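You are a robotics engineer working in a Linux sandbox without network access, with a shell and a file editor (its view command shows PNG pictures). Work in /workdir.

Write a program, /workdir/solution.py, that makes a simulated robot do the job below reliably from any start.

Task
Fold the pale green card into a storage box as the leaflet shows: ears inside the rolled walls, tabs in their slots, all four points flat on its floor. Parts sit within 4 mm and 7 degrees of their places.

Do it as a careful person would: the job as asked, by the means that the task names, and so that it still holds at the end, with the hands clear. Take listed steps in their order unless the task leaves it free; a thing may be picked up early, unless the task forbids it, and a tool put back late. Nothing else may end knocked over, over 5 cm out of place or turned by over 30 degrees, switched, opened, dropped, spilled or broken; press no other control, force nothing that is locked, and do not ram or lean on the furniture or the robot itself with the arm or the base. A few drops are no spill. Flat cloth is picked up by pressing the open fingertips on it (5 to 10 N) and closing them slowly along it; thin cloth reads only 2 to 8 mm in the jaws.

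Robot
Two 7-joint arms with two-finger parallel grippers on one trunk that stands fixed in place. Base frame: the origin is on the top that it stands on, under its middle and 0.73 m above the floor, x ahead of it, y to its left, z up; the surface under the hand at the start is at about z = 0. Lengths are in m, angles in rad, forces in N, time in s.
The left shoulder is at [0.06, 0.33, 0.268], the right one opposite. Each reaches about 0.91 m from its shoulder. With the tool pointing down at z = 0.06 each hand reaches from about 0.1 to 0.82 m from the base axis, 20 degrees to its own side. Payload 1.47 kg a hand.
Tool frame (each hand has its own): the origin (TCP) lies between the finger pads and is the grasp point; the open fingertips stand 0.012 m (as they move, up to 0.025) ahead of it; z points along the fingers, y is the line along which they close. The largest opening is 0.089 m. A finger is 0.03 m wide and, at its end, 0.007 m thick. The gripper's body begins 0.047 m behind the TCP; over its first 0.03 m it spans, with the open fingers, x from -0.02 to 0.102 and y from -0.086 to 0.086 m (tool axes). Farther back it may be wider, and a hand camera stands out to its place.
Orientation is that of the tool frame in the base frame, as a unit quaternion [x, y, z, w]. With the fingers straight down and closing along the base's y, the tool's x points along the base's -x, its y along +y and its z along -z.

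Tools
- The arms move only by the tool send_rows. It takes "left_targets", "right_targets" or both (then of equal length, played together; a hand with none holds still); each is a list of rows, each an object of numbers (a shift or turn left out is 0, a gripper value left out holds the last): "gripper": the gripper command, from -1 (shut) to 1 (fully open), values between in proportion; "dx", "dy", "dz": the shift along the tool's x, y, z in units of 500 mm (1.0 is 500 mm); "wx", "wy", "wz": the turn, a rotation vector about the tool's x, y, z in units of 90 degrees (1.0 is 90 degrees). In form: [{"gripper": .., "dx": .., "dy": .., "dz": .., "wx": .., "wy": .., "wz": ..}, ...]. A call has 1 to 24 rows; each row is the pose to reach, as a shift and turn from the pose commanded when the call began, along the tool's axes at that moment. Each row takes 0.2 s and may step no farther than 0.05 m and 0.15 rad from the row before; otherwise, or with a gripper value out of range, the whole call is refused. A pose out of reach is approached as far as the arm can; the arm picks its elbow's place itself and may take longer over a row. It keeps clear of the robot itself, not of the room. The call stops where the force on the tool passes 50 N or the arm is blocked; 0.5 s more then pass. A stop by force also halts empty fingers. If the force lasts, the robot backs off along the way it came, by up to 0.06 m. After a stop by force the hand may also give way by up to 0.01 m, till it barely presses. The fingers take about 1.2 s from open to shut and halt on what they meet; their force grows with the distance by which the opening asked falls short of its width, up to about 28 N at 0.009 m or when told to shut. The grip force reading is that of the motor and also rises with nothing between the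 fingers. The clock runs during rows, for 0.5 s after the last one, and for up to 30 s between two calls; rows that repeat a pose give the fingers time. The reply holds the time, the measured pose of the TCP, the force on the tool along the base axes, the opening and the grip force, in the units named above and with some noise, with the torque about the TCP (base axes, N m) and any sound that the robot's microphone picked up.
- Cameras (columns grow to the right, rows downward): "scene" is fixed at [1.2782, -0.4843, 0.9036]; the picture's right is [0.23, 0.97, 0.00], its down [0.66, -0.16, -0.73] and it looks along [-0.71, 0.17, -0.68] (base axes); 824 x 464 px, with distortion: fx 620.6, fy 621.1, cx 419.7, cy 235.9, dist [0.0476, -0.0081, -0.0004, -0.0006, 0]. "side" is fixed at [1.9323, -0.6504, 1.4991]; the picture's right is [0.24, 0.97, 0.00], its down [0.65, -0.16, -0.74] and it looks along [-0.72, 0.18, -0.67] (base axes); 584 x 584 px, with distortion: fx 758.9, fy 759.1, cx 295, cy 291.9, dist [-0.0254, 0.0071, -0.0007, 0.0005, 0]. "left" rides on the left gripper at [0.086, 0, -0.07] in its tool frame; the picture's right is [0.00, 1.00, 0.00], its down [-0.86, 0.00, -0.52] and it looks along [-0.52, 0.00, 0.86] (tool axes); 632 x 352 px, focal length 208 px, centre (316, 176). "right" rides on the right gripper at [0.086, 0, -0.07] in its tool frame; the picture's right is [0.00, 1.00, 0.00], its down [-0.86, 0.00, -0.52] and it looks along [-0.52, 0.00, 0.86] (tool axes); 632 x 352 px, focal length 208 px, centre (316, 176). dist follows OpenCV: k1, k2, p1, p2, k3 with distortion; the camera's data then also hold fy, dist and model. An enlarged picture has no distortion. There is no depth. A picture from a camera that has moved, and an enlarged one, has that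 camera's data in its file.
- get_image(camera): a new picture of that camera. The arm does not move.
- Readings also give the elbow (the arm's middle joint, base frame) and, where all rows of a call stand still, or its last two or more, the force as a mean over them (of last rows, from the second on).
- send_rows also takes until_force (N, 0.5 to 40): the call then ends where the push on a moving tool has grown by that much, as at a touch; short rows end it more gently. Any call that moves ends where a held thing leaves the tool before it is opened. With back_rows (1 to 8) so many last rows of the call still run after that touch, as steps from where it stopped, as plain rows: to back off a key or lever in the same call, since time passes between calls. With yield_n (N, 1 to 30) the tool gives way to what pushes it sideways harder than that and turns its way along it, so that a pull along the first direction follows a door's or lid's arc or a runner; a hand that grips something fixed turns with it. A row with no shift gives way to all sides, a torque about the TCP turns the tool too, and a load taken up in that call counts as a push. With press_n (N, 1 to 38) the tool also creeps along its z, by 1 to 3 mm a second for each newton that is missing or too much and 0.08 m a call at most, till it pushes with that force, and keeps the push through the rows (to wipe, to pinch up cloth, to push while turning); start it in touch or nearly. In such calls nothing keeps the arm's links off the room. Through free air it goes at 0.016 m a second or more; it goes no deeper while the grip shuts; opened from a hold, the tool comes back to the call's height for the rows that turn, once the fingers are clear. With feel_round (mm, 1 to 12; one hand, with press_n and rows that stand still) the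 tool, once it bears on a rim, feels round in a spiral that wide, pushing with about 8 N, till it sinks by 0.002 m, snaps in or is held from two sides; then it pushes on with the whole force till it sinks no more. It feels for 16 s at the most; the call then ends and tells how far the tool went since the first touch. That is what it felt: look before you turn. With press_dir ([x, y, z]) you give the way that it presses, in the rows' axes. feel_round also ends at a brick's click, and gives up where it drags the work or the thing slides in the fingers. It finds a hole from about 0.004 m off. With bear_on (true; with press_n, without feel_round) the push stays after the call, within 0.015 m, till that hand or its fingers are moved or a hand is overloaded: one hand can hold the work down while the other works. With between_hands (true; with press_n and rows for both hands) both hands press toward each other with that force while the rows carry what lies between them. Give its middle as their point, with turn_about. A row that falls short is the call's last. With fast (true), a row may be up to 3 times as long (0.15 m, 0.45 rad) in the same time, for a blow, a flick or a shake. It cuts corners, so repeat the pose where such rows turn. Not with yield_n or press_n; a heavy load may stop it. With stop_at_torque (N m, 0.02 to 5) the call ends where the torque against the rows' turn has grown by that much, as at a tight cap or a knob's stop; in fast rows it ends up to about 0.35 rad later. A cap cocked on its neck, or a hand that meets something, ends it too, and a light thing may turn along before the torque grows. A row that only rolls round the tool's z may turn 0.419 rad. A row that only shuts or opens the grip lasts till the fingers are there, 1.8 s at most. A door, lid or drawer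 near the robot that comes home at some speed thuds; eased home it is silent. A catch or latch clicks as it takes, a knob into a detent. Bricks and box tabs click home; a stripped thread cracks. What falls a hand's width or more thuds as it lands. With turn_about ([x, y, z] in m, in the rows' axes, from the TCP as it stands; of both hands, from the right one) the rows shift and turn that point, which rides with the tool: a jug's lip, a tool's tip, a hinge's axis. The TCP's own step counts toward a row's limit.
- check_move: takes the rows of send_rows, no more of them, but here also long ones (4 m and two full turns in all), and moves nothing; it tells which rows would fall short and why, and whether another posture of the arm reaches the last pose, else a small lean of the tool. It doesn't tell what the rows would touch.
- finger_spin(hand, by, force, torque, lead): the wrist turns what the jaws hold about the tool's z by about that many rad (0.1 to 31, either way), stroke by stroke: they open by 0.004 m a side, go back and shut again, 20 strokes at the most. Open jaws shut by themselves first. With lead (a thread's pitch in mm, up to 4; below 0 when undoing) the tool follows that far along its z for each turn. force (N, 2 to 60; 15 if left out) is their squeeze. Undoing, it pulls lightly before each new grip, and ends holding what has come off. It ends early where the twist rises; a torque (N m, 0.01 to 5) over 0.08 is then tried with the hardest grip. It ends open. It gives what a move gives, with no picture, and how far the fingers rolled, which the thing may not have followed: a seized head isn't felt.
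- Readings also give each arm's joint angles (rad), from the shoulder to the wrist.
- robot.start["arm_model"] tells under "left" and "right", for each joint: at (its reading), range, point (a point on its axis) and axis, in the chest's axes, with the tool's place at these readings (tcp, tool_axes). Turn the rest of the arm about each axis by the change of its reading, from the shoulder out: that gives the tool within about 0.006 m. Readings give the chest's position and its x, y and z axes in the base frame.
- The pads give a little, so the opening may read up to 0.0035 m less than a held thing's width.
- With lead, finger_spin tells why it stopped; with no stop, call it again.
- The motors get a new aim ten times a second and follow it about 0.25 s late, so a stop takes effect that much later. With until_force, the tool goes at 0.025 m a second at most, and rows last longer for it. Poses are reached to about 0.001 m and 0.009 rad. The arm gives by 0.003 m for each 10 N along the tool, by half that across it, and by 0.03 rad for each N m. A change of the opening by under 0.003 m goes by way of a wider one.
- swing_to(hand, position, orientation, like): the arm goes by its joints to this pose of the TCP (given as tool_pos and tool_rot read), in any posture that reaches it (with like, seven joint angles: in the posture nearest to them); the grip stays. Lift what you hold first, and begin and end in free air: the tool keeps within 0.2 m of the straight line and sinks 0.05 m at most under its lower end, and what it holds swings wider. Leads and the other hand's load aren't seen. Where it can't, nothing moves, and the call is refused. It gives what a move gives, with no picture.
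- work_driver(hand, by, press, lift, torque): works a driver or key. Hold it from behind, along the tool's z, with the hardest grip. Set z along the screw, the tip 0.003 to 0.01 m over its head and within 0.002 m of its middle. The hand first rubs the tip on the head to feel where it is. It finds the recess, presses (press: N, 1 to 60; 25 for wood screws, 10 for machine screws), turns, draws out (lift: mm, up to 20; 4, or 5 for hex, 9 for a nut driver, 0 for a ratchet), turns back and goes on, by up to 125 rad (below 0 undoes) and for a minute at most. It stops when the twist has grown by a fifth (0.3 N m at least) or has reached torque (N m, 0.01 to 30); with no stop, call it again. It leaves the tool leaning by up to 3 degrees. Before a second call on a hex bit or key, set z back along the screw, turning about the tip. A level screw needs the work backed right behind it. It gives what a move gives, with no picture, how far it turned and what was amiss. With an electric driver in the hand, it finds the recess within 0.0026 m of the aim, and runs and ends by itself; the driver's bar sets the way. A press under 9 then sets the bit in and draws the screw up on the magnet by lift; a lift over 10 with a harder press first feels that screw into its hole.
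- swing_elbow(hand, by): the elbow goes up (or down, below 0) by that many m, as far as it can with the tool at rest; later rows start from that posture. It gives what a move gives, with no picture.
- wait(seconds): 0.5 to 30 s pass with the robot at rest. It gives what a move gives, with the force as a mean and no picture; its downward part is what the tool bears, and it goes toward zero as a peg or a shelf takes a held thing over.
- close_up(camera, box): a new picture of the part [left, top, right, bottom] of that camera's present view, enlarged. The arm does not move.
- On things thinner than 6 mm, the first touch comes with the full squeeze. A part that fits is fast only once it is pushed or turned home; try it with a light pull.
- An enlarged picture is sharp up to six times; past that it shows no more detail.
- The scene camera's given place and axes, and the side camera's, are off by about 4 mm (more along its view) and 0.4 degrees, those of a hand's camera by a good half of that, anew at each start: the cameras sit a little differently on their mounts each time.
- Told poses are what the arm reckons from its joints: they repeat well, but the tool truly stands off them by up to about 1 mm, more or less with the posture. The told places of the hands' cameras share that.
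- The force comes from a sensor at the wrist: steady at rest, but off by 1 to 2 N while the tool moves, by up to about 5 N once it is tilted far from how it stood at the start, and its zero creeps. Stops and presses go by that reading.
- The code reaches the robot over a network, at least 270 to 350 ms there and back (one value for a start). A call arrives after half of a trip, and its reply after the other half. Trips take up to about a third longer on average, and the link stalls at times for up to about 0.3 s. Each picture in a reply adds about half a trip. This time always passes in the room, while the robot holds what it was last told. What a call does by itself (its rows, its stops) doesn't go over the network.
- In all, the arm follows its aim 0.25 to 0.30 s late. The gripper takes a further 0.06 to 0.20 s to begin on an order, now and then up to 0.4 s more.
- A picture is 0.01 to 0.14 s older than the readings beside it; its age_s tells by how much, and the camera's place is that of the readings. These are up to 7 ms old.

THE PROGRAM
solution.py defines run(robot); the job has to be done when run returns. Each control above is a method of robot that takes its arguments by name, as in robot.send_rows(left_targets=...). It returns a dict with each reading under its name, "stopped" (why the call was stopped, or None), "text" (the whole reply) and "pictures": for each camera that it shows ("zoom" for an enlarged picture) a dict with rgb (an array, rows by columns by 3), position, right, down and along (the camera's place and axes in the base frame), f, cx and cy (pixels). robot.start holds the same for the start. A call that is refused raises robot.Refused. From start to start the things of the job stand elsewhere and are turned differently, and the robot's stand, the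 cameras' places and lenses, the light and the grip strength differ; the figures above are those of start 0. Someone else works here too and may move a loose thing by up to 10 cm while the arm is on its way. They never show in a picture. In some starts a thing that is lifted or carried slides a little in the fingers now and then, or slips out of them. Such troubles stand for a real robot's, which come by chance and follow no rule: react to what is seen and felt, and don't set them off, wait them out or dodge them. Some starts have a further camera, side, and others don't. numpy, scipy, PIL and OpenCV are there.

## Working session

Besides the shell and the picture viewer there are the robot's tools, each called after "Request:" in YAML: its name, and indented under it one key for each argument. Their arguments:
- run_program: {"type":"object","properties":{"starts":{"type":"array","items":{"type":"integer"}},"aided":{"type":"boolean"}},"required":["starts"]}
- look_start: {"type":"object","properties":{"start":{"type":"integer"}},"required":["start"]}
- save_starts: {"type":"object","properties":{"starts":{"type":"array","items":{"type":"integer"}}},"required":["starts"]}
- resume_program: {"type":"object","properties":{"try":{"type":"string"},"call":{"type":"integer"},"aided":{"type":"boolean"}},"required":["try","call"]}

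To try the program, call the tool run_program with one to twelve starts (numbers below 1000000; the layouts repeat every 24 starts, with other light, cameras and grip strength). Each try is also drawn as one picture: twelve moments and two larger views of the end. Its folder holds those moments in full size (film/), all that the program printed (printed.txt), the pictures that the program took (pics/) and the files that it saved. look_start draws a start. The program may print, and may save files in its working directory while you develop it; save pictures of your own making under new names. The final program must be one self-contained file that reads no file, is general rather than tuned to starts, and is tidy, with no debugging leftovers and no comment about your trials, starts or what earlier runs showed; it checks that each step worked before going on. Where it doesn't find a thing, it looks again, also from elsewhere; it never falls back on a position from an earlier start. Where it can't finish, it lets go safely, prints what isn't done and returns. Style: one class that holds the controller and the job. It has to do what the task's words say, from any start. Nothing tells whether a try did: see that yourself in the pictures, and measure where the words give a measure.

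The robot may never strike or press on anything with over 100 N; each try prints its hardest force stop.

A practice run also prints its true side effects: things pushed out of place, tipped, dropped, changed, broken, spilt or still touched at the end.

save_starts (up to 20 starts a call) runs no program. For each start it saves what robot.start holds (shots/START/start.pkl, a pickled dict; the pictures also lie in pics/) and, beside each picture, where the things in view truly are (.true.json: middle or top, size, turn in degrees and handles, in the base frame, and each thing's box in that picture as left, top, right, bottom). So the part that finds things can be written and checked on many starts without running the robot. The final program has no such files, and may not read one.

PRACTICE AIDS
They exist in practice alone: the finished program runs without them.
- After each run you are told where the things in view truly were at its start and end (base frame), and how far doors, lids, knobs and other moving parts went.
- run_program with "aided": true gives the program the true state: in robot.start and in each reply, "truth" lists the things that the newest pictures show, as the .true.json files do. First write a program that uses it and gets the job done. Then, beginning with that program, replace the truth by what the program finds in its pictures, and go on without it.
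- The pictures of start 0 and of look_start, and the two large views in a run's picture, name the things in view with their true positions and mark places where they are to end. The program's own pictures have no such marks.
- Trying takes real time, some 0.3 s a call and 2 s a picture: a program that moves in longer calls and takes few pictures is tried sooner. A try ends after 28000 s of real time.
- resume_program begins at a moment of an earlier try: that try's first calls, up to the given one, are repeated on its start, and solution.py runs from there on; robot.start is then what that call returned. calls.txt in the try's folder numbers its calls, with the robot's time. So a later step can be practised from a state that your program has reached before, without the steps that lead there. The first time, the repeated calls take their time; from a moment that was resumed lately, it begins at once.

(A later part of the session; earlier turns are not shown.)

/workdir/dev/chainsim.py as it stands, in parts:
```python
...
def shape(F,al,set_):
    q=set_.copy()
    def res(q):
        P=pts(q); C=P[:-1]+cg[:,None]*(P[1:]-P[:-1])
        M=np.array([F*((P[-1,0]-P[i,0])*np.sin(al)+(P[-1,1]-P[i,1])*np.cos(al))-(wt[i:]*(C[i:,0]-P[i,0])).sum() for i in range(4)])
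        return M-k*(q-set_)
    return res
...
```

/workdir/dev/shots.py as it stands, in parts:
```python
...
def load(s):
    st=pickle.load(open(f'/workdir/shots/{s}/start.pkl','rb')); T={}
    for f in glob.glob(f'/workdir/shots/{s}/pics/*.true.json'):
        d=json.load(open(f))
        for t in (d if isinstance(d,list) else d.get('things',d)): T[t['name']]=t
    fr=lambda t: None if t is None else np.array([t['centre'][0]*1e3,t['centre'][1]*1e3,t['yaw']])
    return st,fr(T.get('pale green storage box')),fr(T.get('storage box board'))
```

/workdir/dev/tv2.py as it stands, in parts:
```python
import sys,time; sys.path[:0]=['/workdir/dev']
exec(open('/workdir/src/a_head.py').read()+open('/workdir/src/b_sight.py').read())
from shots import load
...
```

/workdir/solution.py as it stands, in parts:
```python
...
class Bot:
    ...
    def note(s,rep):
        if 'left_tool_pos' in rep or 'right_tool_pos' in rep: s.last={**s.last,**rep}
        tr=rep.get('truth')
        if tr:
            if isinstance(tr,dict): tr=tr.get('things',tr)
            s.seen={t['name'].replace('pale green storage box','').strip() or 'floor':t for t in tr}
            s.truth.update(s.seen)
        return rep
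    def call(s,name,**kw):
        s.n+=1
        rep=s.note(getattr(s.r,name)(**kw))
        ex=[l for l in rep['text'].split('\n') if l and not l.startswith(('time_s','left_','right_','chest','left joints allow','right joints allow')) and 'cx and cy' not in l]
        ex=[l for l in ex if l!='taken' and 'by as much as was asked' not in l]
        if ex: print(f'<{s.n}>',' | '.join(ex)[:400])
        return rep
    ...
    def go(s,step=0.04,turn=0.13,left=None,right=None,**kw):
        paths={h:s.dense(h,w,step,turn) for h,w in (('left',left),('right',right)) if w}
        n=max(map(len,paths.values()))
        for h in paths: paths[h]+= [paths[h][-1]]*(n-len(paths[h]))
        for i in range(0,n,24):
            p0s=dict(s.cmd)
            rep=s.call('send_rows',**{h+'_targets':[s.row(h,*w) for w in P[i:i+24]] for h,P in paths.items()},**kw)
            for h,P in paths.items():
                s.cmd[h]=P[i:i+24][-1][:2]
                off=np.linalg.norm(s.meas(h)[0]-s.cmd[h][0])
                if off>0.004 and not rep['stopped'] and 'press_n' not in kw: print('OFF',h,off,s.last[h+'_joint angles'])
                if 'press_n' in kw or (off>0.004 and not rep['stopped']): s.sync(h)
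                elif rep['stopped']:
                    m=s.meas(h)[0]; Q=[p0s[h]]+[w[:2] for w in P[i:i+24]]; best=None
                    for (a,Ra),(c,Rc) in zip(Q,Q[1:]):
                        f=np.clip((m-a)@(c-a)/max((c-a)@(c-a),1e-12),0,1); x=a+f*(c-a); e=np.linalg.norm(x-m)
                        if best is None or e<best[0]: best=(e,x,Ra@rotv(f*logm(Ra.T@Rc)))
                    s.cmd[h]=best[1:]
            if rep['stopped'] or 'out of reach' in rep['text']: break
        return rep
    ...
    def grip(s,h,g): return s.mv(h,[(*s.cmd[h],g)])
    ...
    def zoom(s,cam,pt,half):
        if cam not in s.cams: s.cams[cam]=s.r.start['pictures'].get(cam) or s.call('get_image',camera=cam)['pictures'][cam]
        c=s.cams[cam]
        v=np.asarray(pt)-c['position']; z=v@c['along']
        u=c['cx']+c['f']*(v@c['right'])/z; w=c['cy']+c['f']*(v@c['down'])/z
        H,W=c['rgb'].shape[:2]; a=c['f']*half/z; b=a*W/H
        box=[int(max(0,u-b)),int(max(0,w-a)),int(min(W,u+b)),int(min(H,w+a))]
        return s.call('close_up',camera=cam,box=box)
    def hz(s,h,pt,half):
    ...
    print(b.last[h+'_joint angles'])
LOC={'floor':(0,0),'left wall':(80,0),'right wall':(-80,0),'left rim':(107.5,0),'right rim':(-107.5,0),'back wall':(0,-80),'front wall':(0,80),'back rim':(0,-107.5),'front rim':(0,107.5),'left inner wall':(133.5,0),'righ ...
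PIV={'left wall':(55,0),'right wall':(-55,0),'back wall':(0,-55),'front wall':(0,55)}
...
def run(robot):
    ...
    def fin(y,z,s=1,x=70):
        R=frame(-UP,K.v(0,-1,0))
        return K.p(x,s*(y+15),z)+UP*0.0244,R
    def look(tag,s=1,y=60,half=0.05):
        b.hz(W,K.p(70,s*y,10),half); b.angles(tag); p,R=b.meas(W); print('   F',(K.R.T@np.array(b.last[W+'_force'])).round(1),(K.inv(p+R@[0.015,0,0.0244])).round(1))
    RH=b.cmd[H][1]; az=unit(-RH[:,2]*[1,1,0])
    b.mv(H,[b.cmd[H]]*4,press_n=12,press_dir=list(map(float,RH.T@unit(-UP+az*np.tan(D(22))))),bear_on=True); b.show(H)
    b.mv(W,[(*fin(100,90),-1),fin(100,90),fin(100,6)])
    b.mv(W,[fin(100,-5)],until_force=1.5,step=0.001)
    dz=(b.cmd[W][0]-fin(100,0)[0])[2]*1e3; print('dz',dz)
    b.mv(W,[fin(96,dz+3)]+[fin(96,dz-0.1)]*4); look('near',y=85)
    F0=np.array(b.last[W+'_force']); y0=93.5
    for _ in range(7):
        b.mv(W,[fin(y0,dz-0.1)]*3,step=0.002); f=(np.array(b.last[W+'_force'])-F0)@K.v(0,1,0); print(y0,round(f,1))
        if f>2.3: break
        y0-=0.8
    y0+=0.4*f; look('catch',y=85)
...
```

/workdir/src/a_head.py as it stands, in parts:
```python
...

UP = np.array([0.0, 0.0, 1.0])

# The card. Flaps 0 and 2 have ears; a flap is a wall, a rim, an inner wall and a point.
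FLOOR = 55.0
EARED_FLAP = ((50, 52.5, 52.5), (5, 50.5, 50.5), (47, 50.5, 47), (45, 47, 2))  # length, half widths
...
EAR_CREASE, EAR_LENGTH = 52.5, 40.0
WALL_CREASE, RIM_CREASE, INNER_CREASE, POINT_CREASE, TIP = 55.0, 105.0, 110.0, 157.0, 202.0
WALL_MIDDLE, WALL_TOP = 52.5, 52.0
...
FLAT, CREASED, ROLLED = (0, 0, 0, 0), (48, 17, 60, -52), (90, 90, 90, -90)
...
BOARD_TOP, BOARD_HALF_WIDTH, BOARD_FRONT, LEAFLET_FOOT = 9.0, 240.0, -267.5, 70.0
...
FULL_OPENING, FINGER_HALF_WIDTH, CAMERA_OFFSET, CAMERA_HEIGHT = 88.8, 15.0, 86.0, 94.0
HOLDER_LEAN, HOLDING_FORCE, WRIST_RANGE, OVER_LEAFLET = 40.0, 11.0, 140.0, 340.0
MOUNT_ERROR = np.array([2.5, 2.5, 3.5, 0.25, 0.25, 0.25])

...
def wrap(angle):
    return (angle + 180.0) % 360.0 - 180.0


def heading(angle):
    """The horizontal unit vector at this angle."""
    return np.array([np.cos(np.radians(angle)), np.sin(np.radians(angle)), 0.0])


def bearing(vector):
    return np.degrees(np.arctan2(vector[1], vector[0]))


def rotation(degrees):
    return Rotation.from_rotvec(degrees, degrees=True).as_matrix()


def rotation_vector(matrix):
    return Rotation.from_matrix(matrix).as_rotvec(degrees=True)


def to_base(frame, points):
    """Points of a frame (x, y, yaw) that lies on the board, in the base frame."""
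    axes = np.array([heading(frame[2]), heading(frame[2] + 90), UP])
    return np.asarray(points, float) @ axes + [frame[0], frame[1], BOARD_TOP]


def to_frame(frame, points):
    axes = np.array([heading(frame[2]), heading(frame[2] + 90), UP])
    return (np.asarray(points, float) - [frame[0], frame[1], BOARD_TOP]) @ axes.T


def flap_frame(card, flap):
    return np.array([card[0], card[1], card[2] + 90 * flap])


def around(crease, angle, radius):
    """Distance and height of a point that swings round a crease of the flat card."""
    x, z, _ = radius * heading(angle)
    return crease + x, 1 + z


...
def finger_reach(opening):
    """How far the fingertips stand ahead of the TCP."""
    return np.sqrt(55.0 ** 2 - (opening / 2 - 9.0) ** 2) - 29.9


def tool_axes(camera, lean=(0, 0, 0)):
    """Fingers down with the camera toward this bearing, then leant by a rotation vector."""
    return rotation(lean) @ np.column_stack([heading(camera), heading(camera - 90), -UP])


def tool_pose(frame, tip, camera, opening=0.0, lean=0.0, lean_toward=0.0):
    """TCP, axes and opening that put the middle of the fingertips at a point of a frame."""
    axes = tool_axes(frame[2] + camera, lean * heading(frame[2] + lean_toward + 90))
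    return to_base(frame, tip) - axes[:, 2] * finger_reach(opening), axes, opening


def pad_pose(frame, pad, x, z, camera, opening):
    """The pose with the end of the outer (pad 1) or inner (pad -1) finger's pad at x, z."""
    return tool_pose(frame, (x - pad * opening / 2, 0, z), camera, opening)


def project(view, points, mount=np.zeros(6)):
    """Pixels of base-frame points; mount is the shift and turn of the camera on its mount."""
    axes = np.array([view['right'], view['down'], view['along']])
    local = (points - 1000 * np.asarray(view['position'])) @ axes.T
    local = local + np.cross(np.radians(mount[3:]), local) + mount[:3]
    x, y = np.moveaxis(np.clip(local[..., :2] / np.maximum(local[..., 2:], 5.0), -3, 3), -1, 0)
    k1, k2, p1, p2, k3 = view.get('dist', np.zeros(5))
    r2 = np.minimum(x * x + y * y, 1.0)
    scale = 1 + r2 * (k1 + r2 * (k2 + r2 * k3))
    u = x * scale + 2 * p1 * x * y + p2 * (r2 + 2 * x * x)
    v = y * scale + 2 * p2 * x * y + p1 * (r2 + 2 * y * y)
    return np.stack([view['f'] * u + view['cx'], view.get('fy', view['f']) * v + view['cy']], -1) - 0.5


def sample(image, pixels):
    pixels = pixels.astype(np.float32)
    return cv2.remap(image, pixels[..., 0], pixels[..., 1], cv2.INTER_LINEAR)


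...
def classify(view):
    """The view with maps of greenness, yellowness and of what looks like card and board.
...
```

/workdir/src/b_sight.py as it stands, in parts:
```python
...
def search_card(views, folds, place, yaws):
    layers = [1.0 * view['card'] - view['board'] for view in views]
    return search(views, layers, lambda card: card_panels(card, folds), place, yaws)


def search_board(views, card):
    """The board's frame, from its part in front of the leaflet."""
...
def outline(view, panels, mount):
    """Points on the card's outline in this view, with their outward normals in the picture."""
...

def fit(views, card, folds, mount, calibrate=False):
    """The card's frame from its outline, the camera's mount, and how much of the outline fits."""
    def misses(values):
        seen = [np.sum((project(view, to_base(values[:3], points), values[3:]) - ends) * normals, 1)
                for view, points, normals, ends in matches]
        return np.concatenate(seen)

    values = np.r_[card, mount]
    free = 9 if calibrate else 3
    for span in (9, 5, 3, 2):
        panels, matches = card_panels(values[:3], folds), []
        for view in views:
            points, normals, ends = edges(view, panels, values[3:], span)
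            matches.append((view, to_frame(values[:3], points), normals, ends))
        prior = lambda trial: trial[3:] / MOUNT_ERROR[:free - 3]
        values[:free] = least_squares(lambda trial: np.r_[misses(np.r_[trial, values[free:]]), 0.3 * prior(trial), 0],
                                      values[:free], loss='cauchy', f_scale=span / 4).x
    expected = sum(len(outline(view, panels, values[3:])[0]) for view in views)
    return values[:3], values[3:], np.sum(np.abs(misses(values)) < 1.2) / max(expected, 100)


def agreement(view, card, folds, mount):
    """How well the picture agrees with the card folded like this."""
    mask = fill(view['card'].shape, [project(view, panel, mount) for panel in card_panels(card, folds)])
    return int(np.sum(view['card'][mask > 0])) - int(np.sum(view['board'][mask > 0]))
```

View /workdir/pics/m.png

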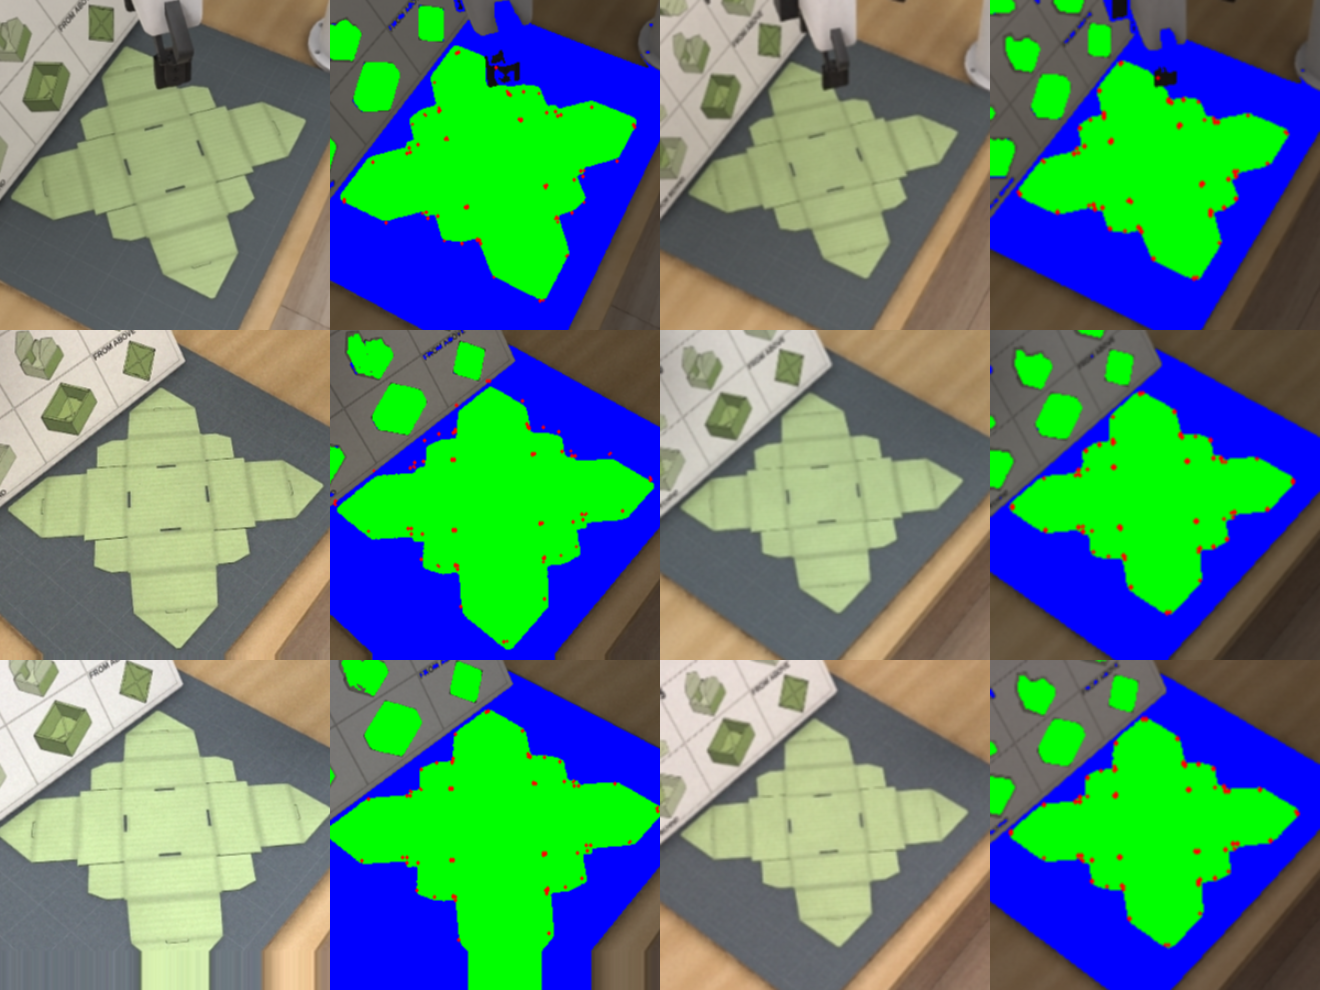

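```bash
cd /workdir
python - <<'EOF'
s=open('/workdir/src/a_head.py').read()
s=s.replace("HOLDER_LEAN, HOLDING_FORCE, WRIST_RANGE, OVER_LEAFLET = 40.0, 11.0, 140.0, 340.0\n",
"HOLDER_LEAN, HOLDING_FORCE, WRIST_RANGE, OVER_LEAFLET, OVER_CARD = 45.0, 12.0, 140.0, 340.0, 170.0\n")
s=s.replace("UP = np.array([0.0, 0.0, 1.0])\n","UP = np.array([0.0, 0.0, 1.0])\nHANDS = ('left', 'right')\nATTEMPTS = 4\n")
open('/workdir/src/a_head.py','w').write(s)
s=open('/workdir/src/b_sight.py').read()
s=s.replace("""    expected = sum(len(outline(view, panels, values[3:])[0]) for view in views)
    return values[:3], values[3:], np.sum(np.abs(misses(values)) < 1.2) / max(expected, 100)
""","""    expected = 0
    for view in views:
        points, normals = outline(view, panels, values[3:])
        if len(points):
            unhidden = (view['card'] | view['board']).astype(np.uint8)
            expected += int(sample(unhidden, (project(view, points, values[3:]) - 3 * normals)[None]).sum())
    return values[:3], values[3:], np.sum(np.abs(misses(values)) < 1.2) / max(expected, 80)
""")
open('/workdir/src/b_sight.py','w').write(s)
EOF
cat > src/c_robot.py <<'EOF'
class BoxFolder:
    """Controls the robot and does the job. A step that fails raises RuntimeError."""

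    def __init__(self, robot):
        self.robot = robot
        self.readings = dict(robot.start)
        self.aim = {hand: self.pose(hand) for hand in HANDS}
        self.grip = dict.fromkeys(HANDS)
        self.shoulder = {}
        for hand in HANDS:
            point = np.dot(robot.start['arm_model'][hand]['point'][0], robot.start['chest axes'])
            self.shoulder[hand] = 1000 * (point + robot.start['chest position'])
        self.worker = self.holder = None
        self.card = self.home = self.board = self.station = None
        self.mount = np.zeros(6)
        self.folds = np.zeros((4, 6))
        self.holding = self.clicked = False

    # Moving the arms

    def call(self, control, **arguments):
        reply = getattr(self.robot, control)(**arguments)
        self.readings.update(reply)
        self.clicked |= 'click' in reply['text']
        return reply

    def pose(self, hand):
        axes = Rotation.from_quat(self.readings[hand + '_tool_rot']).as_matrix()
        return 1000 * np.array(self.readings[hand + '_tool_pos']), axes

    def force(self, hand):
        return np.array(self.readings[hand + '_force'])

    def opening(self, hand):
        return 1000 * self.readings[hand + '_opening']

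    def move(self, hand, poses, step=40.0, **options):
        """Go through poses (TCP, axes, opening) in rows of at most step. True if a touch ended it."""
        path, (start, start_axes) = [], self.aim[hand]
        for goal, axes, opening in poses:
            turn = rotation_vector(start_axes.T @ axes)
            count = int(max(np.linalg.norm(goal - start) / step, np.linalg.norm(turn) / 7.5) * 0.999) + 1
            for part in np.arange(1, count + 1) / count:
                path.append((start + part * (goal - start), start_axes @ rotation(part * turn), opening))
            start, start_axes = goal, axes
        for first in range(0, len(path), 24):
            rows, (start, start_axes) = [], self.aim[hand]
            for goal, axes, opening in path[first:first + 24]:
                values = [*(goal - start) @ start_axes / 500, *rotation_vector(start_axes.T @ axes) / 90]
                rows.append(dict(zip(('dx', 'dy', 'dz', 'wx', 'wy', 'wz'), map(float, values))))
                if opening not in (None, self.grip[hand]):
                    self.grip[hand] = opening
                    rows[-1]['gripper'] = float(np.clip(2 * opening / FULL_OPENING - 1, -1, 1))
            stopped = self.call('send_rows', **{hand + '_targets': rows}, **options)['stopped']
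            self.aim[hand] = goal, axes
            astray = np.linalg.norm(self.pose(hand)[0] - goal) > 10
            if stopped or astray or 'press_n' in options:
                self.aim[hand], self.grip[hand] = self.pose(hand), None
            if stopped and 'until_force' in options:
                return True
            if stopped or (astray and 'press_n' not in options):
                raise RuntimeError(f"the {hand} arm fell short of its aim ({stopped or 'out of reach'})")
        return False

    def shifted(self, hand, shift, opening=None):
        return self.aim[hand][0] + shift, self.aim[hand][1], opening

    def rise(self, hand, height):
        if self.aim[hand][0][2] < height - 1:
            self.move(hand, [self.shifted(hand, (height - self.aim[hand][0][2]) * UP)])

    def posture(self, hand, position, axes):
        """Bearing and distance from the shoulder, height, twist of the wrist and lean of a pose."""
        offset, side = position - self.shoulder[hand], np.cross(axes[:, 2], UP)
        lean = side / max(np.linalg.norm(side), 1e-9) * np.degrees(np.arcsin(min(np.linalg.norm(side), 1)))
        twist = wrap(bearing(rotation(-lean) @ axes[:, 0]) - bearing(offset))
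        return np.r_[bearing(offset), np.hypot(*offset[:2]), position[2], twist, lean]

    def travel(self, hand, pose, height=OVER_CARD):
        """Go to a pose by way of this height, turning the wrist the way round that it can."""
        self.rise(hand, height)
        start, goal = self.posture(hand, *self.aim[hand]), self.posture(hand, *pose[:2])
        wrist = np.degrees(self.readings[hand + '_joint angles'][6]) * (1 if hand == 'left' else -1)
        start[3], goal[2] = wrist + wrap(start[3] - wrist), max(goal[2], height)
        change = np.abs(goal - start)
        count = int(max(change[0] / 3, *change[1:3] / 35, (change[0] + change[3]) / 6.5, *change[4:] / 5)) + 1
        way = []
        for direction, distance, z, twist, *lean in np.linspace(start, goal, count + 1)[1:]:
            position = self.shoulder[hand] * [1, 1, 0] + distance * heading(direction) + z * UP
            way.append((position, tool_axes(direction + twist, lean), pose[2]))
        self.move(hand, way + [pose] * 3, 45)
        self.aim[hand] = self.pose(hand)
        self.move(hand, [pose])

    def touch(self, hand, depth, force=1.5):
        """Lower the hand till it touches, and tell how far it sank."""
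        start, axes = self.aim[hand]
        if not self.move(hand, [self.shifted(hand, -depth * UP)], 1.0, until_force=force):
            raise RuntimeError(f'the {hand} hand felt nothing under it')
        sunk = start[2] - self.pose(hand)[0][2]
        self.aim[hand] = start - sunk * UP, axes
        return sunk

EOF
cat > src/d_job.py <<'EOF'
    # Looking

    def picture(self, camera):
        return classify(self.call('get_image', camera=camera)['pictures'][camera])

    def view_from(self, spot, camera, height=285.0):
        """The worker's picture from above a spot, with its camera toward this bearing."""
        self.travel(self.worker, tool_pose((*spot[:2], 0), (0, 0, height - CAMERA_HEIGHT), camera))
        return self.picture(self.worker)

    def outward(self, hand, point):
        return bearing(np.subtract(point[:2], self.shoulder[hand][:2]))

    def find_things(self):
        """Find the card and the board, and share out the work between the arms."""
        for hand in HANDS:
            self.rise(hand, OVER_LEAFLET)
        views = [classify(view) for view in self.robot.start['pictures'].values()]
        for turn in (0, -40, 30, -70):
            card = search_card(views, self.folds, np.zeros(3), np.arange(0, 90, 3))
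            if max(fit([view], card, self.folds, self.mount)[2] for view in views) > 0.45:
                break
            views = [self.picture('scene')]
            for hand, side in zip(HANDS, (1, -1)):
                spot = self.shoulder[hand] + 420 * heading(side * (20 + turn / 2))
                self.travel(hand, tool_pose((*spot[:2], 0), (0, 0, OVER_LEAFLET + 40), side * turn), OVER_LEAFLET)
                views.append(self.picture(hand))
        else:
            raise RuntimeError('the card was not found')
        self.card, self.board = card, search_board(views, card)
        self.worker, self.holder = sorted(HANDS, key=lambda hand: np.hypot(*(self.shoulder[hand][:2] - card[:2])))
        self.choose_station()
        self.travel(self.holder, self.standby(), OVER_LEAFLET)
        self.travel(self.worker, tool_pose(card, (0, 0, OVER_CARD), self.outward(self.worker, card) - card[2]), OVER_LEAFLET)
        self.calibrate()
        self.home = self.card.copy()

    def choose_station(self):
        """The frame of the flap being folded: pointing from the leaflet and the arms, in reach of both."""
        near = to_frame(self.board, self.shoulder[self.worker])
        finger = np.array([0, -98, 0]) + 225 * heading(225)
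        along = near[0] - finger[0] - np.sqrt(max(660 ** 2 - (near[1] - finger[1]) ** 2, 0))
        self.station = np.r_[to_base(self.board, (np.clip(along, 35, 100), -98, 0))[:2], self.board[2] + 225]

    def calibrate(self):
        """Look at the flat card from three sides to learn how the worker's camera sits."""
        for _ in range(ATTEMPTS):
            outward = self.outward(self.worker, self.card)
            views = [self.view_from(self.card, outward + twist, height)
                     for twist, height in ((0, 330), (90, 260), (-90, 260))]
            card = search_card(views, self.folds, self.card, self.station[2] + np.arange(-45, 45, 3))
            turns = (0, -90 if wrap(card[2] - self.station[2]) > -10 else 90)
            fits = [fit(views, card + [0, 0, turn], self.folds, np.zeros(6), True) for turn in turns]
            self.card, self.mount, _ = max(fits, key=lambda result: result[2])
            if min(fit([view], self.card, self.folds, self.mount)[2] for view in views) > 0.8:
                return
        raise RuntimeError('the card was not seen clearly')

    def look(self):
        """Find the card anew, from other sides and higher up if need be."""
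        for camera, height in ((135, 285), (225, 285), (180, 380)):
            view = self.view_from(self.card, self.board[2] + camera, height)
            card, _, quality = fit([view], self.card, self.folds, self.mount)
            if quality < 0.7:
                card = search_card([view], self.folds, self.card, self.card[2] + np.arange(-42, 43, 3))
                card, _, quality = fit([view], card, self.folds, self.mount)
            if quality > 0.55:
                moved, self.card = np.hypot(*(card - self.card)[:2]), card
                if moved < 40:
                    return view
        raise RuntimeError('the card was not found again')

    def likeliest(self, view, flap, columns, choices):
        """Of these angles for some of a flap's creases, those that agree best with the picture."""
        def score(angles):
            folds = self.folds.copy()
            folds[flap, columns] = angles
            return agreement(view, self.card, folds, self.mount)

        return max(choices, key=score)

    # Holding the card down

    def holder_pose(self, point, direction, back=0.0):
        """The shut holder leaning toward its shoulder, with its camera away from a flap's direction."""
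        frame = (*point[:2], self.outward(self.holder, point) + 180)
        camera = -90 if wrap(direction - frame[2]) > 0 else 90
        return tool_pose(frame, (back - 5, 0, point[2] - BOARD_TOP + 3.5), camera, lean=HOLDER_LEAN)

    def standby(self):
        return self.holder_pose(to_base(self.station, (0, 0, OVER_CARD)), self.station[2], 300)

    def hold(self, flap):
        """Press the card to the board behind the flap: on a rolled wall if there is one, else on the floor."""
        frame = flap_frame(self.card, flap)
        side = np.sign(to_frame(frame, self.shoulder[self.holder])[1])
        if self.is_rolled(flap + 2):
            spot = np.array([-WALL_MIDDLE, 15 * side, WALL_TOP])
        elif self.is_rolled(flap + 1):
            spot = np.array([-30, WALL_MIDDLE * side, WALL_TOP])
        else:
            spot = np.array([-35, 0, 2])
        self.holding = True
        self.travel(self.holder, self.holder_pose(to_base(frame, spot + 40 * UP), frame[2]), 120)
        self.move(self.holder, [self.shifted(self.holder, -30 * UP)] * 2, 15)
        if abs(self.touch(self.holder, 18, 2) - 10) > 6:
            raise RuntimeError('the holder did not meet the card where it should')
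        way = heading(self.outward(self.holder, self.card) + 180) * np.tan(np.radians(22)) - UP
        way = way / np.linalg.norm(way) @ self.aim[self.holder][1]
        self.move(self.holder, [self.shifted(self.holder, 0)] * 5,
                  press_n=HOLDING_FORCE, press_dir=way.tolist(), bear_on=True)
        before = self.card
        self.look()
        if np.hypot(*(self.card - before)[:2]) > 8:
            raise RuntimeError('the card moved before it was held')

    def let_go(self):
        if self.holding:
            self.holding = False
            self.move(self.holder, [self.shifted(self.holder, lift * UP) for lift in (3, 8, 30)], 10)
            self.travel(self.holder, self.standby(), 110)

    # Moving the card

    def is_rolled(self, flap):
        return tuple(self.folds[flap % 4, :4]) == ROLLED

    def away_from_holder(self, frame, camera):
        """This bearing in a frame or its opposite, whichever keeps the worker's camera off the holder."""
        offset = wrap(frame[2] + camera - self.outward(self.holder, frame))
        return camera if abs(offset) < 90 else camera + 180

    def drag(self, goal):
        """Slide the flat card by a corner of the fingers hooked into a slot of its floor."""
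        flap = min(range(4), key=lambda flap: abs(wrap(self.card[2] + 90 * flap - bearing(goal[:2] - self.card[:2]))))
        frame = flap_frame(self.card, flap)
        x, y, _ = to_frame(frame, (*goal[:2], 0))
        camera = 0 if abs(wrap(frame[2] - self.outward(self.worker, frame))) < 90 else 180
        corner = FINGER_HALF_WIDTH * heading(155)[[0, 2, 1]]

        def hook(x, y, z):
            return tool_pose(frame, corner + (x, y, z), camera, lean=25)

        self.travel(self.worker, hook(44, 0, 30))
        self.move(self.worker, [hook(44, 0, 9)] * 2)
        top = 9 - self.touch(self.worker, 14)
        self.move(self.worker, [hook(44, 0, top - 1.2)] + [hook(56, 0, top - 1.5)] * 2, 2)
        self.move(self.worker, [hook(52.3 + x, y, top - 1.5)] * 2, 5)
        self.move(self.worker, [hook(51 + x, y, 15)], 5)
        self.card = np.r_[goal[:2], self.card[2]]

    def handles(self):
        """Where the card can be gripped: x, y, height and the bearing across it, in the card's frame."""
        walls = [(*WALL_MIDDLE * heading(90 * flap)[:2], 28, 90 * flap) for flap in range(4) if self.is_rolled(flap)]
        return walls or [(77, side * EAR_CREASE, 14, 90) for side in (1, -1)]

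    def turning_spot(self):
        """Where the card can turn without a flat flap meeting the leaflet."""
        return to_base(self.board, to_frame(self.board, to_base(self.station, (0, 0, 0))) * [1, 0, 0] + [-15, -145, 0])[:2]

    def carry(self, goal):
        """Slide and turn the card toward a frame, as far as the wrist turns, by a wall or an ear."""
        turn = wrap(goal[2] - self.card[2])
        spot = self.turning_spot() if abs(turn) > 25 else goal[:2]
        plans = []
        for *point, across in self.handles():
            for camera in (across - 90, across + 90):
                first = wrap(self.card[2] + camera - self.outward(self.worker, to_base(self.card, point)))
                twist = first + wrap(self.outward(self.worker, to_base(self.card, point))
                                     - self.outward(self.worker, to_base((*spot, goal[2]), point)))
                for whole in (turn, turn - np.copysign(360, turn)):
                    beyond = twist + whole - np.clip(twist + whole, -WRIST_RANGE, WRIST_RANGE)
                    cost = 2 * abs(beyond) + abs(whole) + 0.1 * abs(first) + 1000 * (abs(first) > WRIST_RANGE)
                    plans.append((cost, point, camera, whole - beyond, abs(beyond) < 8))
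        _, point, camera, turn, arrives = min(plans)

        def grasp(frame, lift, opening):
            return tool_pose(frame, point + lift * UP, camera, 5)[:2] + (opening,)

        self.travel(self.worker, grasp(self.card, 50, 40))
        if self.move(self.worker, [grasp(self.card, 0, 40)], 5, until_force=5):
            raise RuntimeError('the fingers met the card on their way down')
        self.move(self.worker, [grasp(self.card, 0, 0)] * 3)
        if not 0.7 < self.opening(self.worker) < 10:
            raise RuntimeError('the card is not between the fingers')
        yaws = self.card[2] + np.linspace(0, turn, int(abs(turn) / 4) + 2)
        frames = [self.card] + [np.r_[spot, yaw] for yaw in yaws]
        frames += [np.r_[goal[:2], yaws[-1]]] if arrives else []
        self.card = frames[-1]
        self.move(self.worker, [grasp(frame, 2, 0) for frame in frames] + [grasp(self.card, 0, 0)], 10)
        self.move(self.worker, [grasp(self.card, 0, 30)] * 3 + [grasp(self.card, 50, 30)], 15)

    def place(self, goal, tolerance=10.0):
        """Bring the card to a frame; while it has nothing to grip, only to that frame's place."""
        for _ in range(ATTEMPTS + 2):
            flat = not self.folds.any()
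            if np.hypot(*(goal - self.card)[:2]) < tolerance and (flat or abs(wrap(goal[2] - self.card[2])) < 10):
                return
            self.let_go()
            if flat:
                self.drag(goal)
            else:
                self.carry(goal)
            self.look()
        raise RuntimeError('the card could not be moved to its place')

    # Folding

    def catch_edge(self, finger, edge):
        """Bring the fingers' narrow side along the board against an edge of the card.

        finger(distance, z) is their pose. Tells where the edge and the board were felt.
        """
        self.travel(self.worker, finger(edge + 8, 60))
        self.move(self.worker, [finger(edge + 8, 6)] * 2)
        board = 6 - self.touch(self.worker, 11)
        self.move(self.worker, [finger(edge + 4, board + 3)] + [finger(edge + 4, board - 0.2)] * 4)
        outward, unloaded = finger(1, 0)[0] - finger(0, 0)[0], self.force(self.worker)
        for distance in edge + np.arange(1.2, -5, -0.8):
            self.move(self.worker, [finger(distance, board - 0.2)] * 3, 2)
            push = (self.force(self.worker) - unloaded) @ outward
            if push > 2.3:
                return distance + 0.4 * push, board
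        raise RuntimeError('the edge of the card was not felt')

    def fold_ear(self, flap, side, angle):
        """Stand an ear up by bending it over to this angle."""
        frame = flap_frame(self.card, flap)
        camera = self.away_from_holder(frame, 90)
        board, now = 0.0, self.folds[flap, 4 + (side > 0)]

        def finger(y, z):
            return tool_pose(frame, (70, side * (y + FINGER_HALF_WIDTH), board + z), camera)

        def lifting(angle, lag):
            y, z = around(edge - EAR_LENGTH - 1.4 - angle / 40, angle - 1.4, EAR_LENGTH)
            return finger(y, max(z - lag, 0))

        def bending(angle):
            return finger(*around(EAR_CREASE, angle - 2, 28))

        if now < 30:
            edge, board = self.catch_edge(finger, EAR_CREASE + EAR_LENGTH)
            self.move(self.worker, [lifting(a, 0) for a in (0, 3, 6, 10, 14, 18, 22, 26, 26, 26)], 4)
            self.move(self.worker, [finger(edge + 3, 15), finger(edge + 3, 1)] + [finger(edge + 1, 0.5)] * 2, 6)
            self.move(self.worker, [lifting(a, 4) for a in (6, 6, 12, 18, 25, 32)], 4)
        else:
            self.travel(self.worker, finger(EAR_CREASE + EAR_LENGTH + 4, 60))
            self.move(self.worker, [finger(EAR_CREASE + EAR_LENGTH + 4, 16)])
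        way = [finger(81, 20.5), finger(76, 23), finger(68, 24.5), finger(54, 25)]
        way += [bending(a) for a in (105, 120, angle - 15, angle - 8)]
        self.move(self.worker, way + [bending(angle)] * 15, 5)
        self.move(self.worker, [bending(angle - 15), bending(90), finger(85, 30), finger(85, 60)], 8)

    def fold_ears(self, flap):
        """Both ears have to stand upright by themselves, for the wall beside them to close."""
        angles = {-1: 147, 1: 147}
        for _ in range(ATTEMPTS):
            for side, column in ((-1, 4), (1, 5)):
                if self.folds[flap, column] < 77:
                    self.fold_ear(flap, side, angles[side])
                    self.folds[flap, column] = 85
            frame = flap_frame(self.card, flap)
            view = self.view_from(to_base(frame, (20, 0, 0)), frame[2])
            self.card = fit([view], self.card, self.folds, self.mount)[0]
            for side, column in ((-1, 4), (1, 5)):
                self.folds[flap, column] = self.likeliest(view, flap, column, range(0, 102, 2))
                angles[side] = min(angles[side] + 6 * (self.folds[flap, column] > 60), 160)
            if self.folds[flap, 4:].min() >= 77:
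                return
        raise RuntimeError('an ear does not stand upright')

    def pinch_point(self, flap):
        """Curl the flap's point up and grip it, upright, close to its crease."""
        frame = flap_frame(self.card, flap)
        board = 0.0

        def finger(x, z):
            return tool_pose(frame, (x + FINGER_HALF_WIDTH, 3.5, board + z), self.away_from_holder(frame, 0))

        def pad(x, z, opening=60):
            return pad_pose(frame, 1, x, z, self.away_from_holder(frame, 90), opening)

        tip, board = self.catch_edge(finger, TIP)
        curl = ((1.7, 2), (2, 5), (2.7, 10), (4, 16), (6, 22), (8.5, 28), (11.5, 34), (13, 36), (13, 36))
        self.move(self.worker, [finger(tip - inward, z) for inward, z in curl], 8)
        self.move(self.worker, [finger(tip - 6, 30), finger(tip + 4, 25)], 10)
        self.travel(self.worker, pad(209, 50), 80)
        self.move(self.worker, [pad(207, 12), pad(206, 6), pad(206, 6)])
        scoop = ((199, 6), (196, 12), (191, 18), (184, 23), (174, 22), (166, 17), (160, 13), (158.5, 13))
        self.move(self.worker, [pad(x, z) for x, z in scoop], 4)
        shutting = [pad(158.5, 13, opening) for opening in (50, 40, 30, 20, 10) for _ in range(2)]
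        self.move(self.worker, shutting + [pad(POINT_CREASE, 13, 0)] * 5)
        if self.opening(self.worker) < 0.8:
            raise RuntimeError('the point is not between the fingers')

    def crease_flap(self, flap):
        """By the gripped point, break both creases of the rim and raise the wall."""
        frame = flap_frame(self.card, flap)
        camera = self.away_from_holder(frame, 90)
        depth = 12 - self.touch(self.worker, 12, 2)

        def lead(crease, angle, radius, lean=0):
            x, z = around(crease, angle, radius)
            tip = np.array([x, 0, z]) + depth * heading(90 - lean)[[0, 2, 1]]
            return tool_pose(frame, tip, camera, lean=lean)

        way = [lead(RIM_CREASE, angle, 52 + min(angle / 30, 1)) for angle in (*range(5, 66, 5), 65, 65, 65)]
        way += [lead(RIM_CREASE, *place) for place in ((68, 50), (71, 48), (74, 46), (77, 44)) for _ in range(3)]
        way += [lead(INNER_CREASE, angle, 46) for angle in (90, 95, 100, *[105] * 8)]
        self.move(self.worker, way)
        arc = [(52, 65), (60, 68), (70, 71), (80, 72), (90, 72, 3), (100, 72, 8), (110, 72, 14), (120, 72, 20),
               (130, 70, 25)] + [(136, 67, 25)] * 8 + [(125, 72, 20), (110, 76, 12), (95, 80, 4), (88, 81)]
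        self.move(self.worker, [lead(WALL_CREASE, *place) for place in arc], 8)
        self.move(self.worker, [self.shifted(self.worker, 0, 50)] * 4 + [self.shifted(self.worker, 70 * UP)])
        self.folds[flap, :4] = CREASED

    def roll_flap(self, flap):
        """Draw the inner wall in and down, pinch it to the wall and press its tab home."""
        frame = flap_frame(self.card, flap)
        camera = self.away_from_holder(frame, 90)

        def pad(x, z, opening=88):
            return pad_pose(frame, -1, x, z, camera, opening)

        self.travel(self.worker, pad(110, 150))
        self.move(self.worker, [pad(105, 100), pad(90, 90), pad(71, 80)], 20)
        self.move(self.worker, [pad(43, 74), pad(20, 56), pad(14.5, 37)], 6)
        self.clicked = False
        way = [(14.5, 37, opening) for opening in (80, 72, 64, 56, 50, 46)]
        way += [(17, 27, 41), (21, 22, 37), (25, 18, 33), (30, 15, 28), (35, 12, 22), (40, 11, 17), (44, 10, 13)]
        self.move(self.worker, [pad(*place) for place in way for _ in range(2)])
        way = [(45, 8, 13), (45.5, 5, 13), (46, 3, 13), (49, 3, 7), (49, 1, 7), (49, 0, 7), (49, -1, 7), (49, -2, 7)]
        for place in way:
            self.move(self.worker, [pad(*place)] * 3)
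            if self.clicked:
                break
        self.move(self.worker, [pad(42, 8, 25)] * 4 + [pad(35, 10, 45)] * 2 + [pad(35, 100, 45)])
        if not self.clicked:
            raise RuntimeError('the tab did not click')
        self.folds[flap, :4] = ROLLED

    # The job

    def fold_flap(self, flap):
        goal = self.station - [0, 0, 90 * flap]
        if flap % 2 == 0:
            askew = not self.folds.any() and abs(wrap(goal[2] - self.card[2])) > 10
            self.place(np.r_[self.turning_spot(), goal[2]] if askew else goal)
            self.hold(flap)
            self.fold_ears(flap)
        self.place(goal, 15)
        if not self.holding:
            self.hold(flap)
        self.pinch_point(flap)
        self.crease_flap(flap)
        self.let_go()
        self.look()
        self.roll_flap(flap)
        self.look()

    def run(self):
        self.find_things()
        for flap in (0, 2, 1, 3):
            self.fold_flap(flap)
        self.place(np.r_[self.home[:2], self.card[2]])


def run(robot):
    BoxFolder(robot).run()
EOF
cat > dev/hook.py <<'EOF'


# ---------------- dev hook ----------------
import pickle, traceback
np.set_printoptions(precision=1, suppress=True, linewidth=170)
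LOC={'floor':(0,0),'left wall':(80,0),'right wall':(-80,0),'left rim':(107.5,0),'right rim':(-107.5,0),'back wall':(0,-80),'front wall':(0,80),'back rim':(0,-107.5),'front rim':(0,107.5),'left inner wall':(133.5,0),'right inner wall':(-133.5,0),'back inner wall':(0,-133.5),'front inner wall':(0,133.5)}
PIV={'left wall':(55,0),'right wall':(-55,0),'back wall':(0,-55),'front wall':(0,55)}
KEEP=('aim','grip','shoulder','worker','holder','card','home','board','station','mount','folds','holding','clicked')
class Dev(BoxFolder):
    def __init__(s,robot,state=None):
        s.n=0; s.seen={}; s.states={}; s.verbose=False; s.depth=0
        if state:
            s.robot=robot; s.readings=dict(state['readings']); s.readings.update(robot.start); s.n=state['n']
            for k,v in state.items():
                if k not in('readings','n'): setattr(s,k,v)
        else: super().__init__(robot)
    def call(s,control,**kw):
        s.n+=1
        rep=super().call(control,**kw)
        tr=rep.get('truth')
        if tr:
            if isinstance(tr,dict): tr=tr.get('things',tr)
            s.seen={t['name'].replace('pale green storage box','').strip() or 'floor':t for t in tr}
        ex=[l for l in rep['text'].split('\n') if l and not l.startswith(('time_s','left_','right_','chest','left joints allow','right joints allow')) and 'cx and cy' not in l]
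        ex=[l for l in ex if l!='taken' and 'by as much as was asked' not in l and not('until_force' in kw and 'stopped' in l.lower())]
        if ex and control=='send_rows': print(f'  <{s.n}>',' | '.join(ex)[:260])
        return rep
    def move(s,hand,poses,step=40.0,**o):
        r=super().move(hand,poses,step,**o)
        if s.verbose and s.card is not None:
            K=s.frame_now(); p,R=s.pose(hand); A=np.array([heading(K[2]),heading(K[2]+90),UP])
            print(f'    [{s.n}] {hand[0]} tip',to_frame(K,p+R[:,2]*finger_reach(s.opening(hand))),'err',A@(p-s.aim[hand][0]),'F',A@s.force(hand),'o',round(s.opening(hand),1),'FH',A@s.force(s.holder))
        s.save(); return r
    def frame_now(s):
        return flap_frame(s.card,min(range(4),key=lambda f:abs(wrap(s.card[2]+90*f-s.station[2]))))
    def save(s):
        st={k:getattr(s,k) for k in KEEP+EXTRA if hasattr(s,k)}; st['n']=s.n
        st['readings']={k:v for k,v in s.readings.items() if k not in('pictures','truth','text')}
        s.states[s.n]=pickle.dumps(st)
    def true_card(s):
        T=s.seen; A=[];B=[]
        for k,t in T.items():
            side=k.split()[0]
            if k in PIV and 'pivot' in t: A.append(PIV[k]); B.append(t['pivot'])
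            flat=abs(T.get(side+' wall',{'now':9}).get('now',9))<1.5 and abs(t.get('now',0))<1.5
            if k in LOC and (k=='floor' or flat): A.append(LOC[k]); B.append(t['centre'])
        if len(A)<2: return None
        A=np.array([complex(*a) for a in A]); B=np.array([complex(*a[:2]) for a in B])*1e3
        r=np.sum((B-B.mean())*np.conj(A-A.mean())); r/=abs(r); c=B.mean()-r*A.mean()
        return np.array([c.real,c.imag,np.degrees(np.angle(r))])
    def angles(s):
        out=[]
        for side in ('left','right','back','front'):
            a=[s.seen.get(f'{side} {p}',{}).get('now') for p in ('wall','rim','inner wall','point')+(('near ear','far ear') if side in('left','right') else ())]
            if any(v and abs(v)>1 for v in a): out.append(side[0]+':'+','.join('?' if v is None else str(round(v)) for v in a))
        return ' '.join(out)+(f" tilt {s.seen['floor'].get('tilt')}" if s.seen.get('floor',{}).get('tilt') else '')
    def report(s,tag):
        T=s.true_card(); e=''
        if T is not None and s.card is not None:
            e=s.card-T; e[2]=wrap(2*e[2])/2
        b=np.r_[to_frame(s.board,to_base(s.card,(0,0,0)))[:2],wrap(s.card[2]-s.board[2])] if s.board is not None else ''
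        print(f"[{s.n} t{s.readings['time_s']:.0f}] {tag} card {b} err {e} {s.angles()}"); s.save()
    def snap(s,tag='',x=40,z=25,half=90):
        c=s.__dict__.setdefault('_scene',None) or s.call('get_image',camera='scene')['pictures']['scene']; s._scene=c
        P=to_base(s.frame_now(),(x,0,z)); u,w=project(c,P); a=c['f']*half/np.linalg.norm(P-1000*np.array(c['position'])); H,W=c['rgb'].shape[:2]; b=a*W/H
        s.call('close_up',camera='scene',box=[int(max(0,u-b)),int(max(0,w-a)),int(min(W,u+b)),int(min(H,w+a))]); print(f'[{s.n}] snap {tag}',s.angles()); s.save()
EXTRA=()
_fit=fit
def fit(views,card,folds,mount,calibrate=False):
    r=_fit(views,card,folds,mount,calibrate); Q.append(round(float(r[2]),2)); return r
Q=[]
def traced(name):
    f=getattr(BoxFolder,name)
    def g(s,*a,**k):
        if name not in('look','catch_edge'): print(f"[{s.n}] > {name}",[x for x in a if not callable(x)])
        s.save(); Q.clear()
        try: r=f(s,*a,**k)
        except RuntimeError as e: print(f'[{s.n}] !! {name}: {e}'); raise
        if name in('look','calibrate','fold_ears'): s.report(f'{name} q{Q}'+(f' mount {s.mount}' if name=='calibrate' else '')+(f' ears {s.folds[a[0],4:]}' if name=='fold_ears' else ''))
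        if name=='catch_edge': print(f'[{s.n}]   edge',np.array(r))
        if name=='hold': print('    FH',s.force(s.holder),'q',np.array(s.readings[s.holder+'_joint angles']))
        return r
    setattr(Dev,name,g)
for _n in ('look','calibrate','hold','drag','carry','catch_edge','fold_ear','fold_ears','pinch_point','crease_flap','roll_flap','fold_flap'):
    if hasattr(BoxFolder,_n): traced(_n)
def run(robot):
    s=Dev(robot,STATE and pickle.loads(STATE))
    try: main(s)
    except Exception as e:
        print(traceback.format_exc()[-900:])
        try: s.snap('fail')
        except Exception: pass
    finally: pickle.dump(s.states,open('states.pkl','wb'))
EOF
cat > dev/mk.py <<'EOF'
"""mk.py final | mk.py dev [main.py [run call]]"""
import sys,glob,pickle
src=''.join(open(f).read() for f in sorted(glob.glob('/workdir/src/[a-z]_*.py')))
if sys.argv[1]=='dev':
    main=open(sys.argv[2]).read() if len(sys.argv)>2 else 'def main(s):\n    s.run()\n'
    state=None
    if len(sys.argv)>3:
        f=glob.glob(f'/workdir/runs/{int(sys.argv[3]):03d}_*/**/states.pkl',recursive=True)[0]; print(f)
        state=pickle.load(open(f,'rb'))[int(sys.argv[4])]
    src+=open('/workdir/dev/hook.py').read()+f'STATE={state!r}\n'+main
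open('/workdir/solution.py','w').write(src); compile(src,'solution.py','exec'); print(len(src.splitlines()),'lines')
EOF
python dev/mk.py dev && python - <<'EOF'
import sys,pickle; sys.path[:0]=['/workdir','/workdir/dev']
import solution as S, numpy as np
st=pickle.load(open('/workdir/shots/0/start.pkl','rb'))
class R: start=st
b=S.BoxFolder(R); print(b.shoulder, [k for k in st])
for h in S.HANDS: print(b.posture(h,*b.aim[h]))
p=S.tool_pose((400,0,30),(0,0,50),90,lean=40,lean_toward=20); q=b.posture('left',*p[:2]); print(q, S.tool_axes(q[0]+q[3],q[4:])-p[1], p[1][:,2])
EOF
```

```text
856 lines
{'left': array([ 60.1, 329.9, 268. ]), 'right': array([  60.1, -330.1,  268. ])} ['stopped', 'text', 'time_s', 'left_tool_pos', 'left_tool_rot', 'left_force', 'left_moment', 'left_opening', 'left_gripper_force', 'left_joint angles', 'left_elbow', 'right_tool_pos', 'right_tool_rot', 'right_force', 'right_moment', 'right_opening', 'right_gripper_force', 'right_joint angles', 'right_elbow', 'chest position', 'chest axes', 'pictures', 'arm_model']
[ -42.2  541.3  243.9 -137.9    0.    -0.     0. ]
[ -15.8  203.2  251.1 -164.2    0.    -0.     0. ]
[-42.3 472.8  77.7 162.3 -30.6  25.7   0. ] [[ 0.  0.  0.]
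 [ 0. -0.  0.]
 [-0.  0.  0.]] [-0.4 -0.5 -0.8]
```

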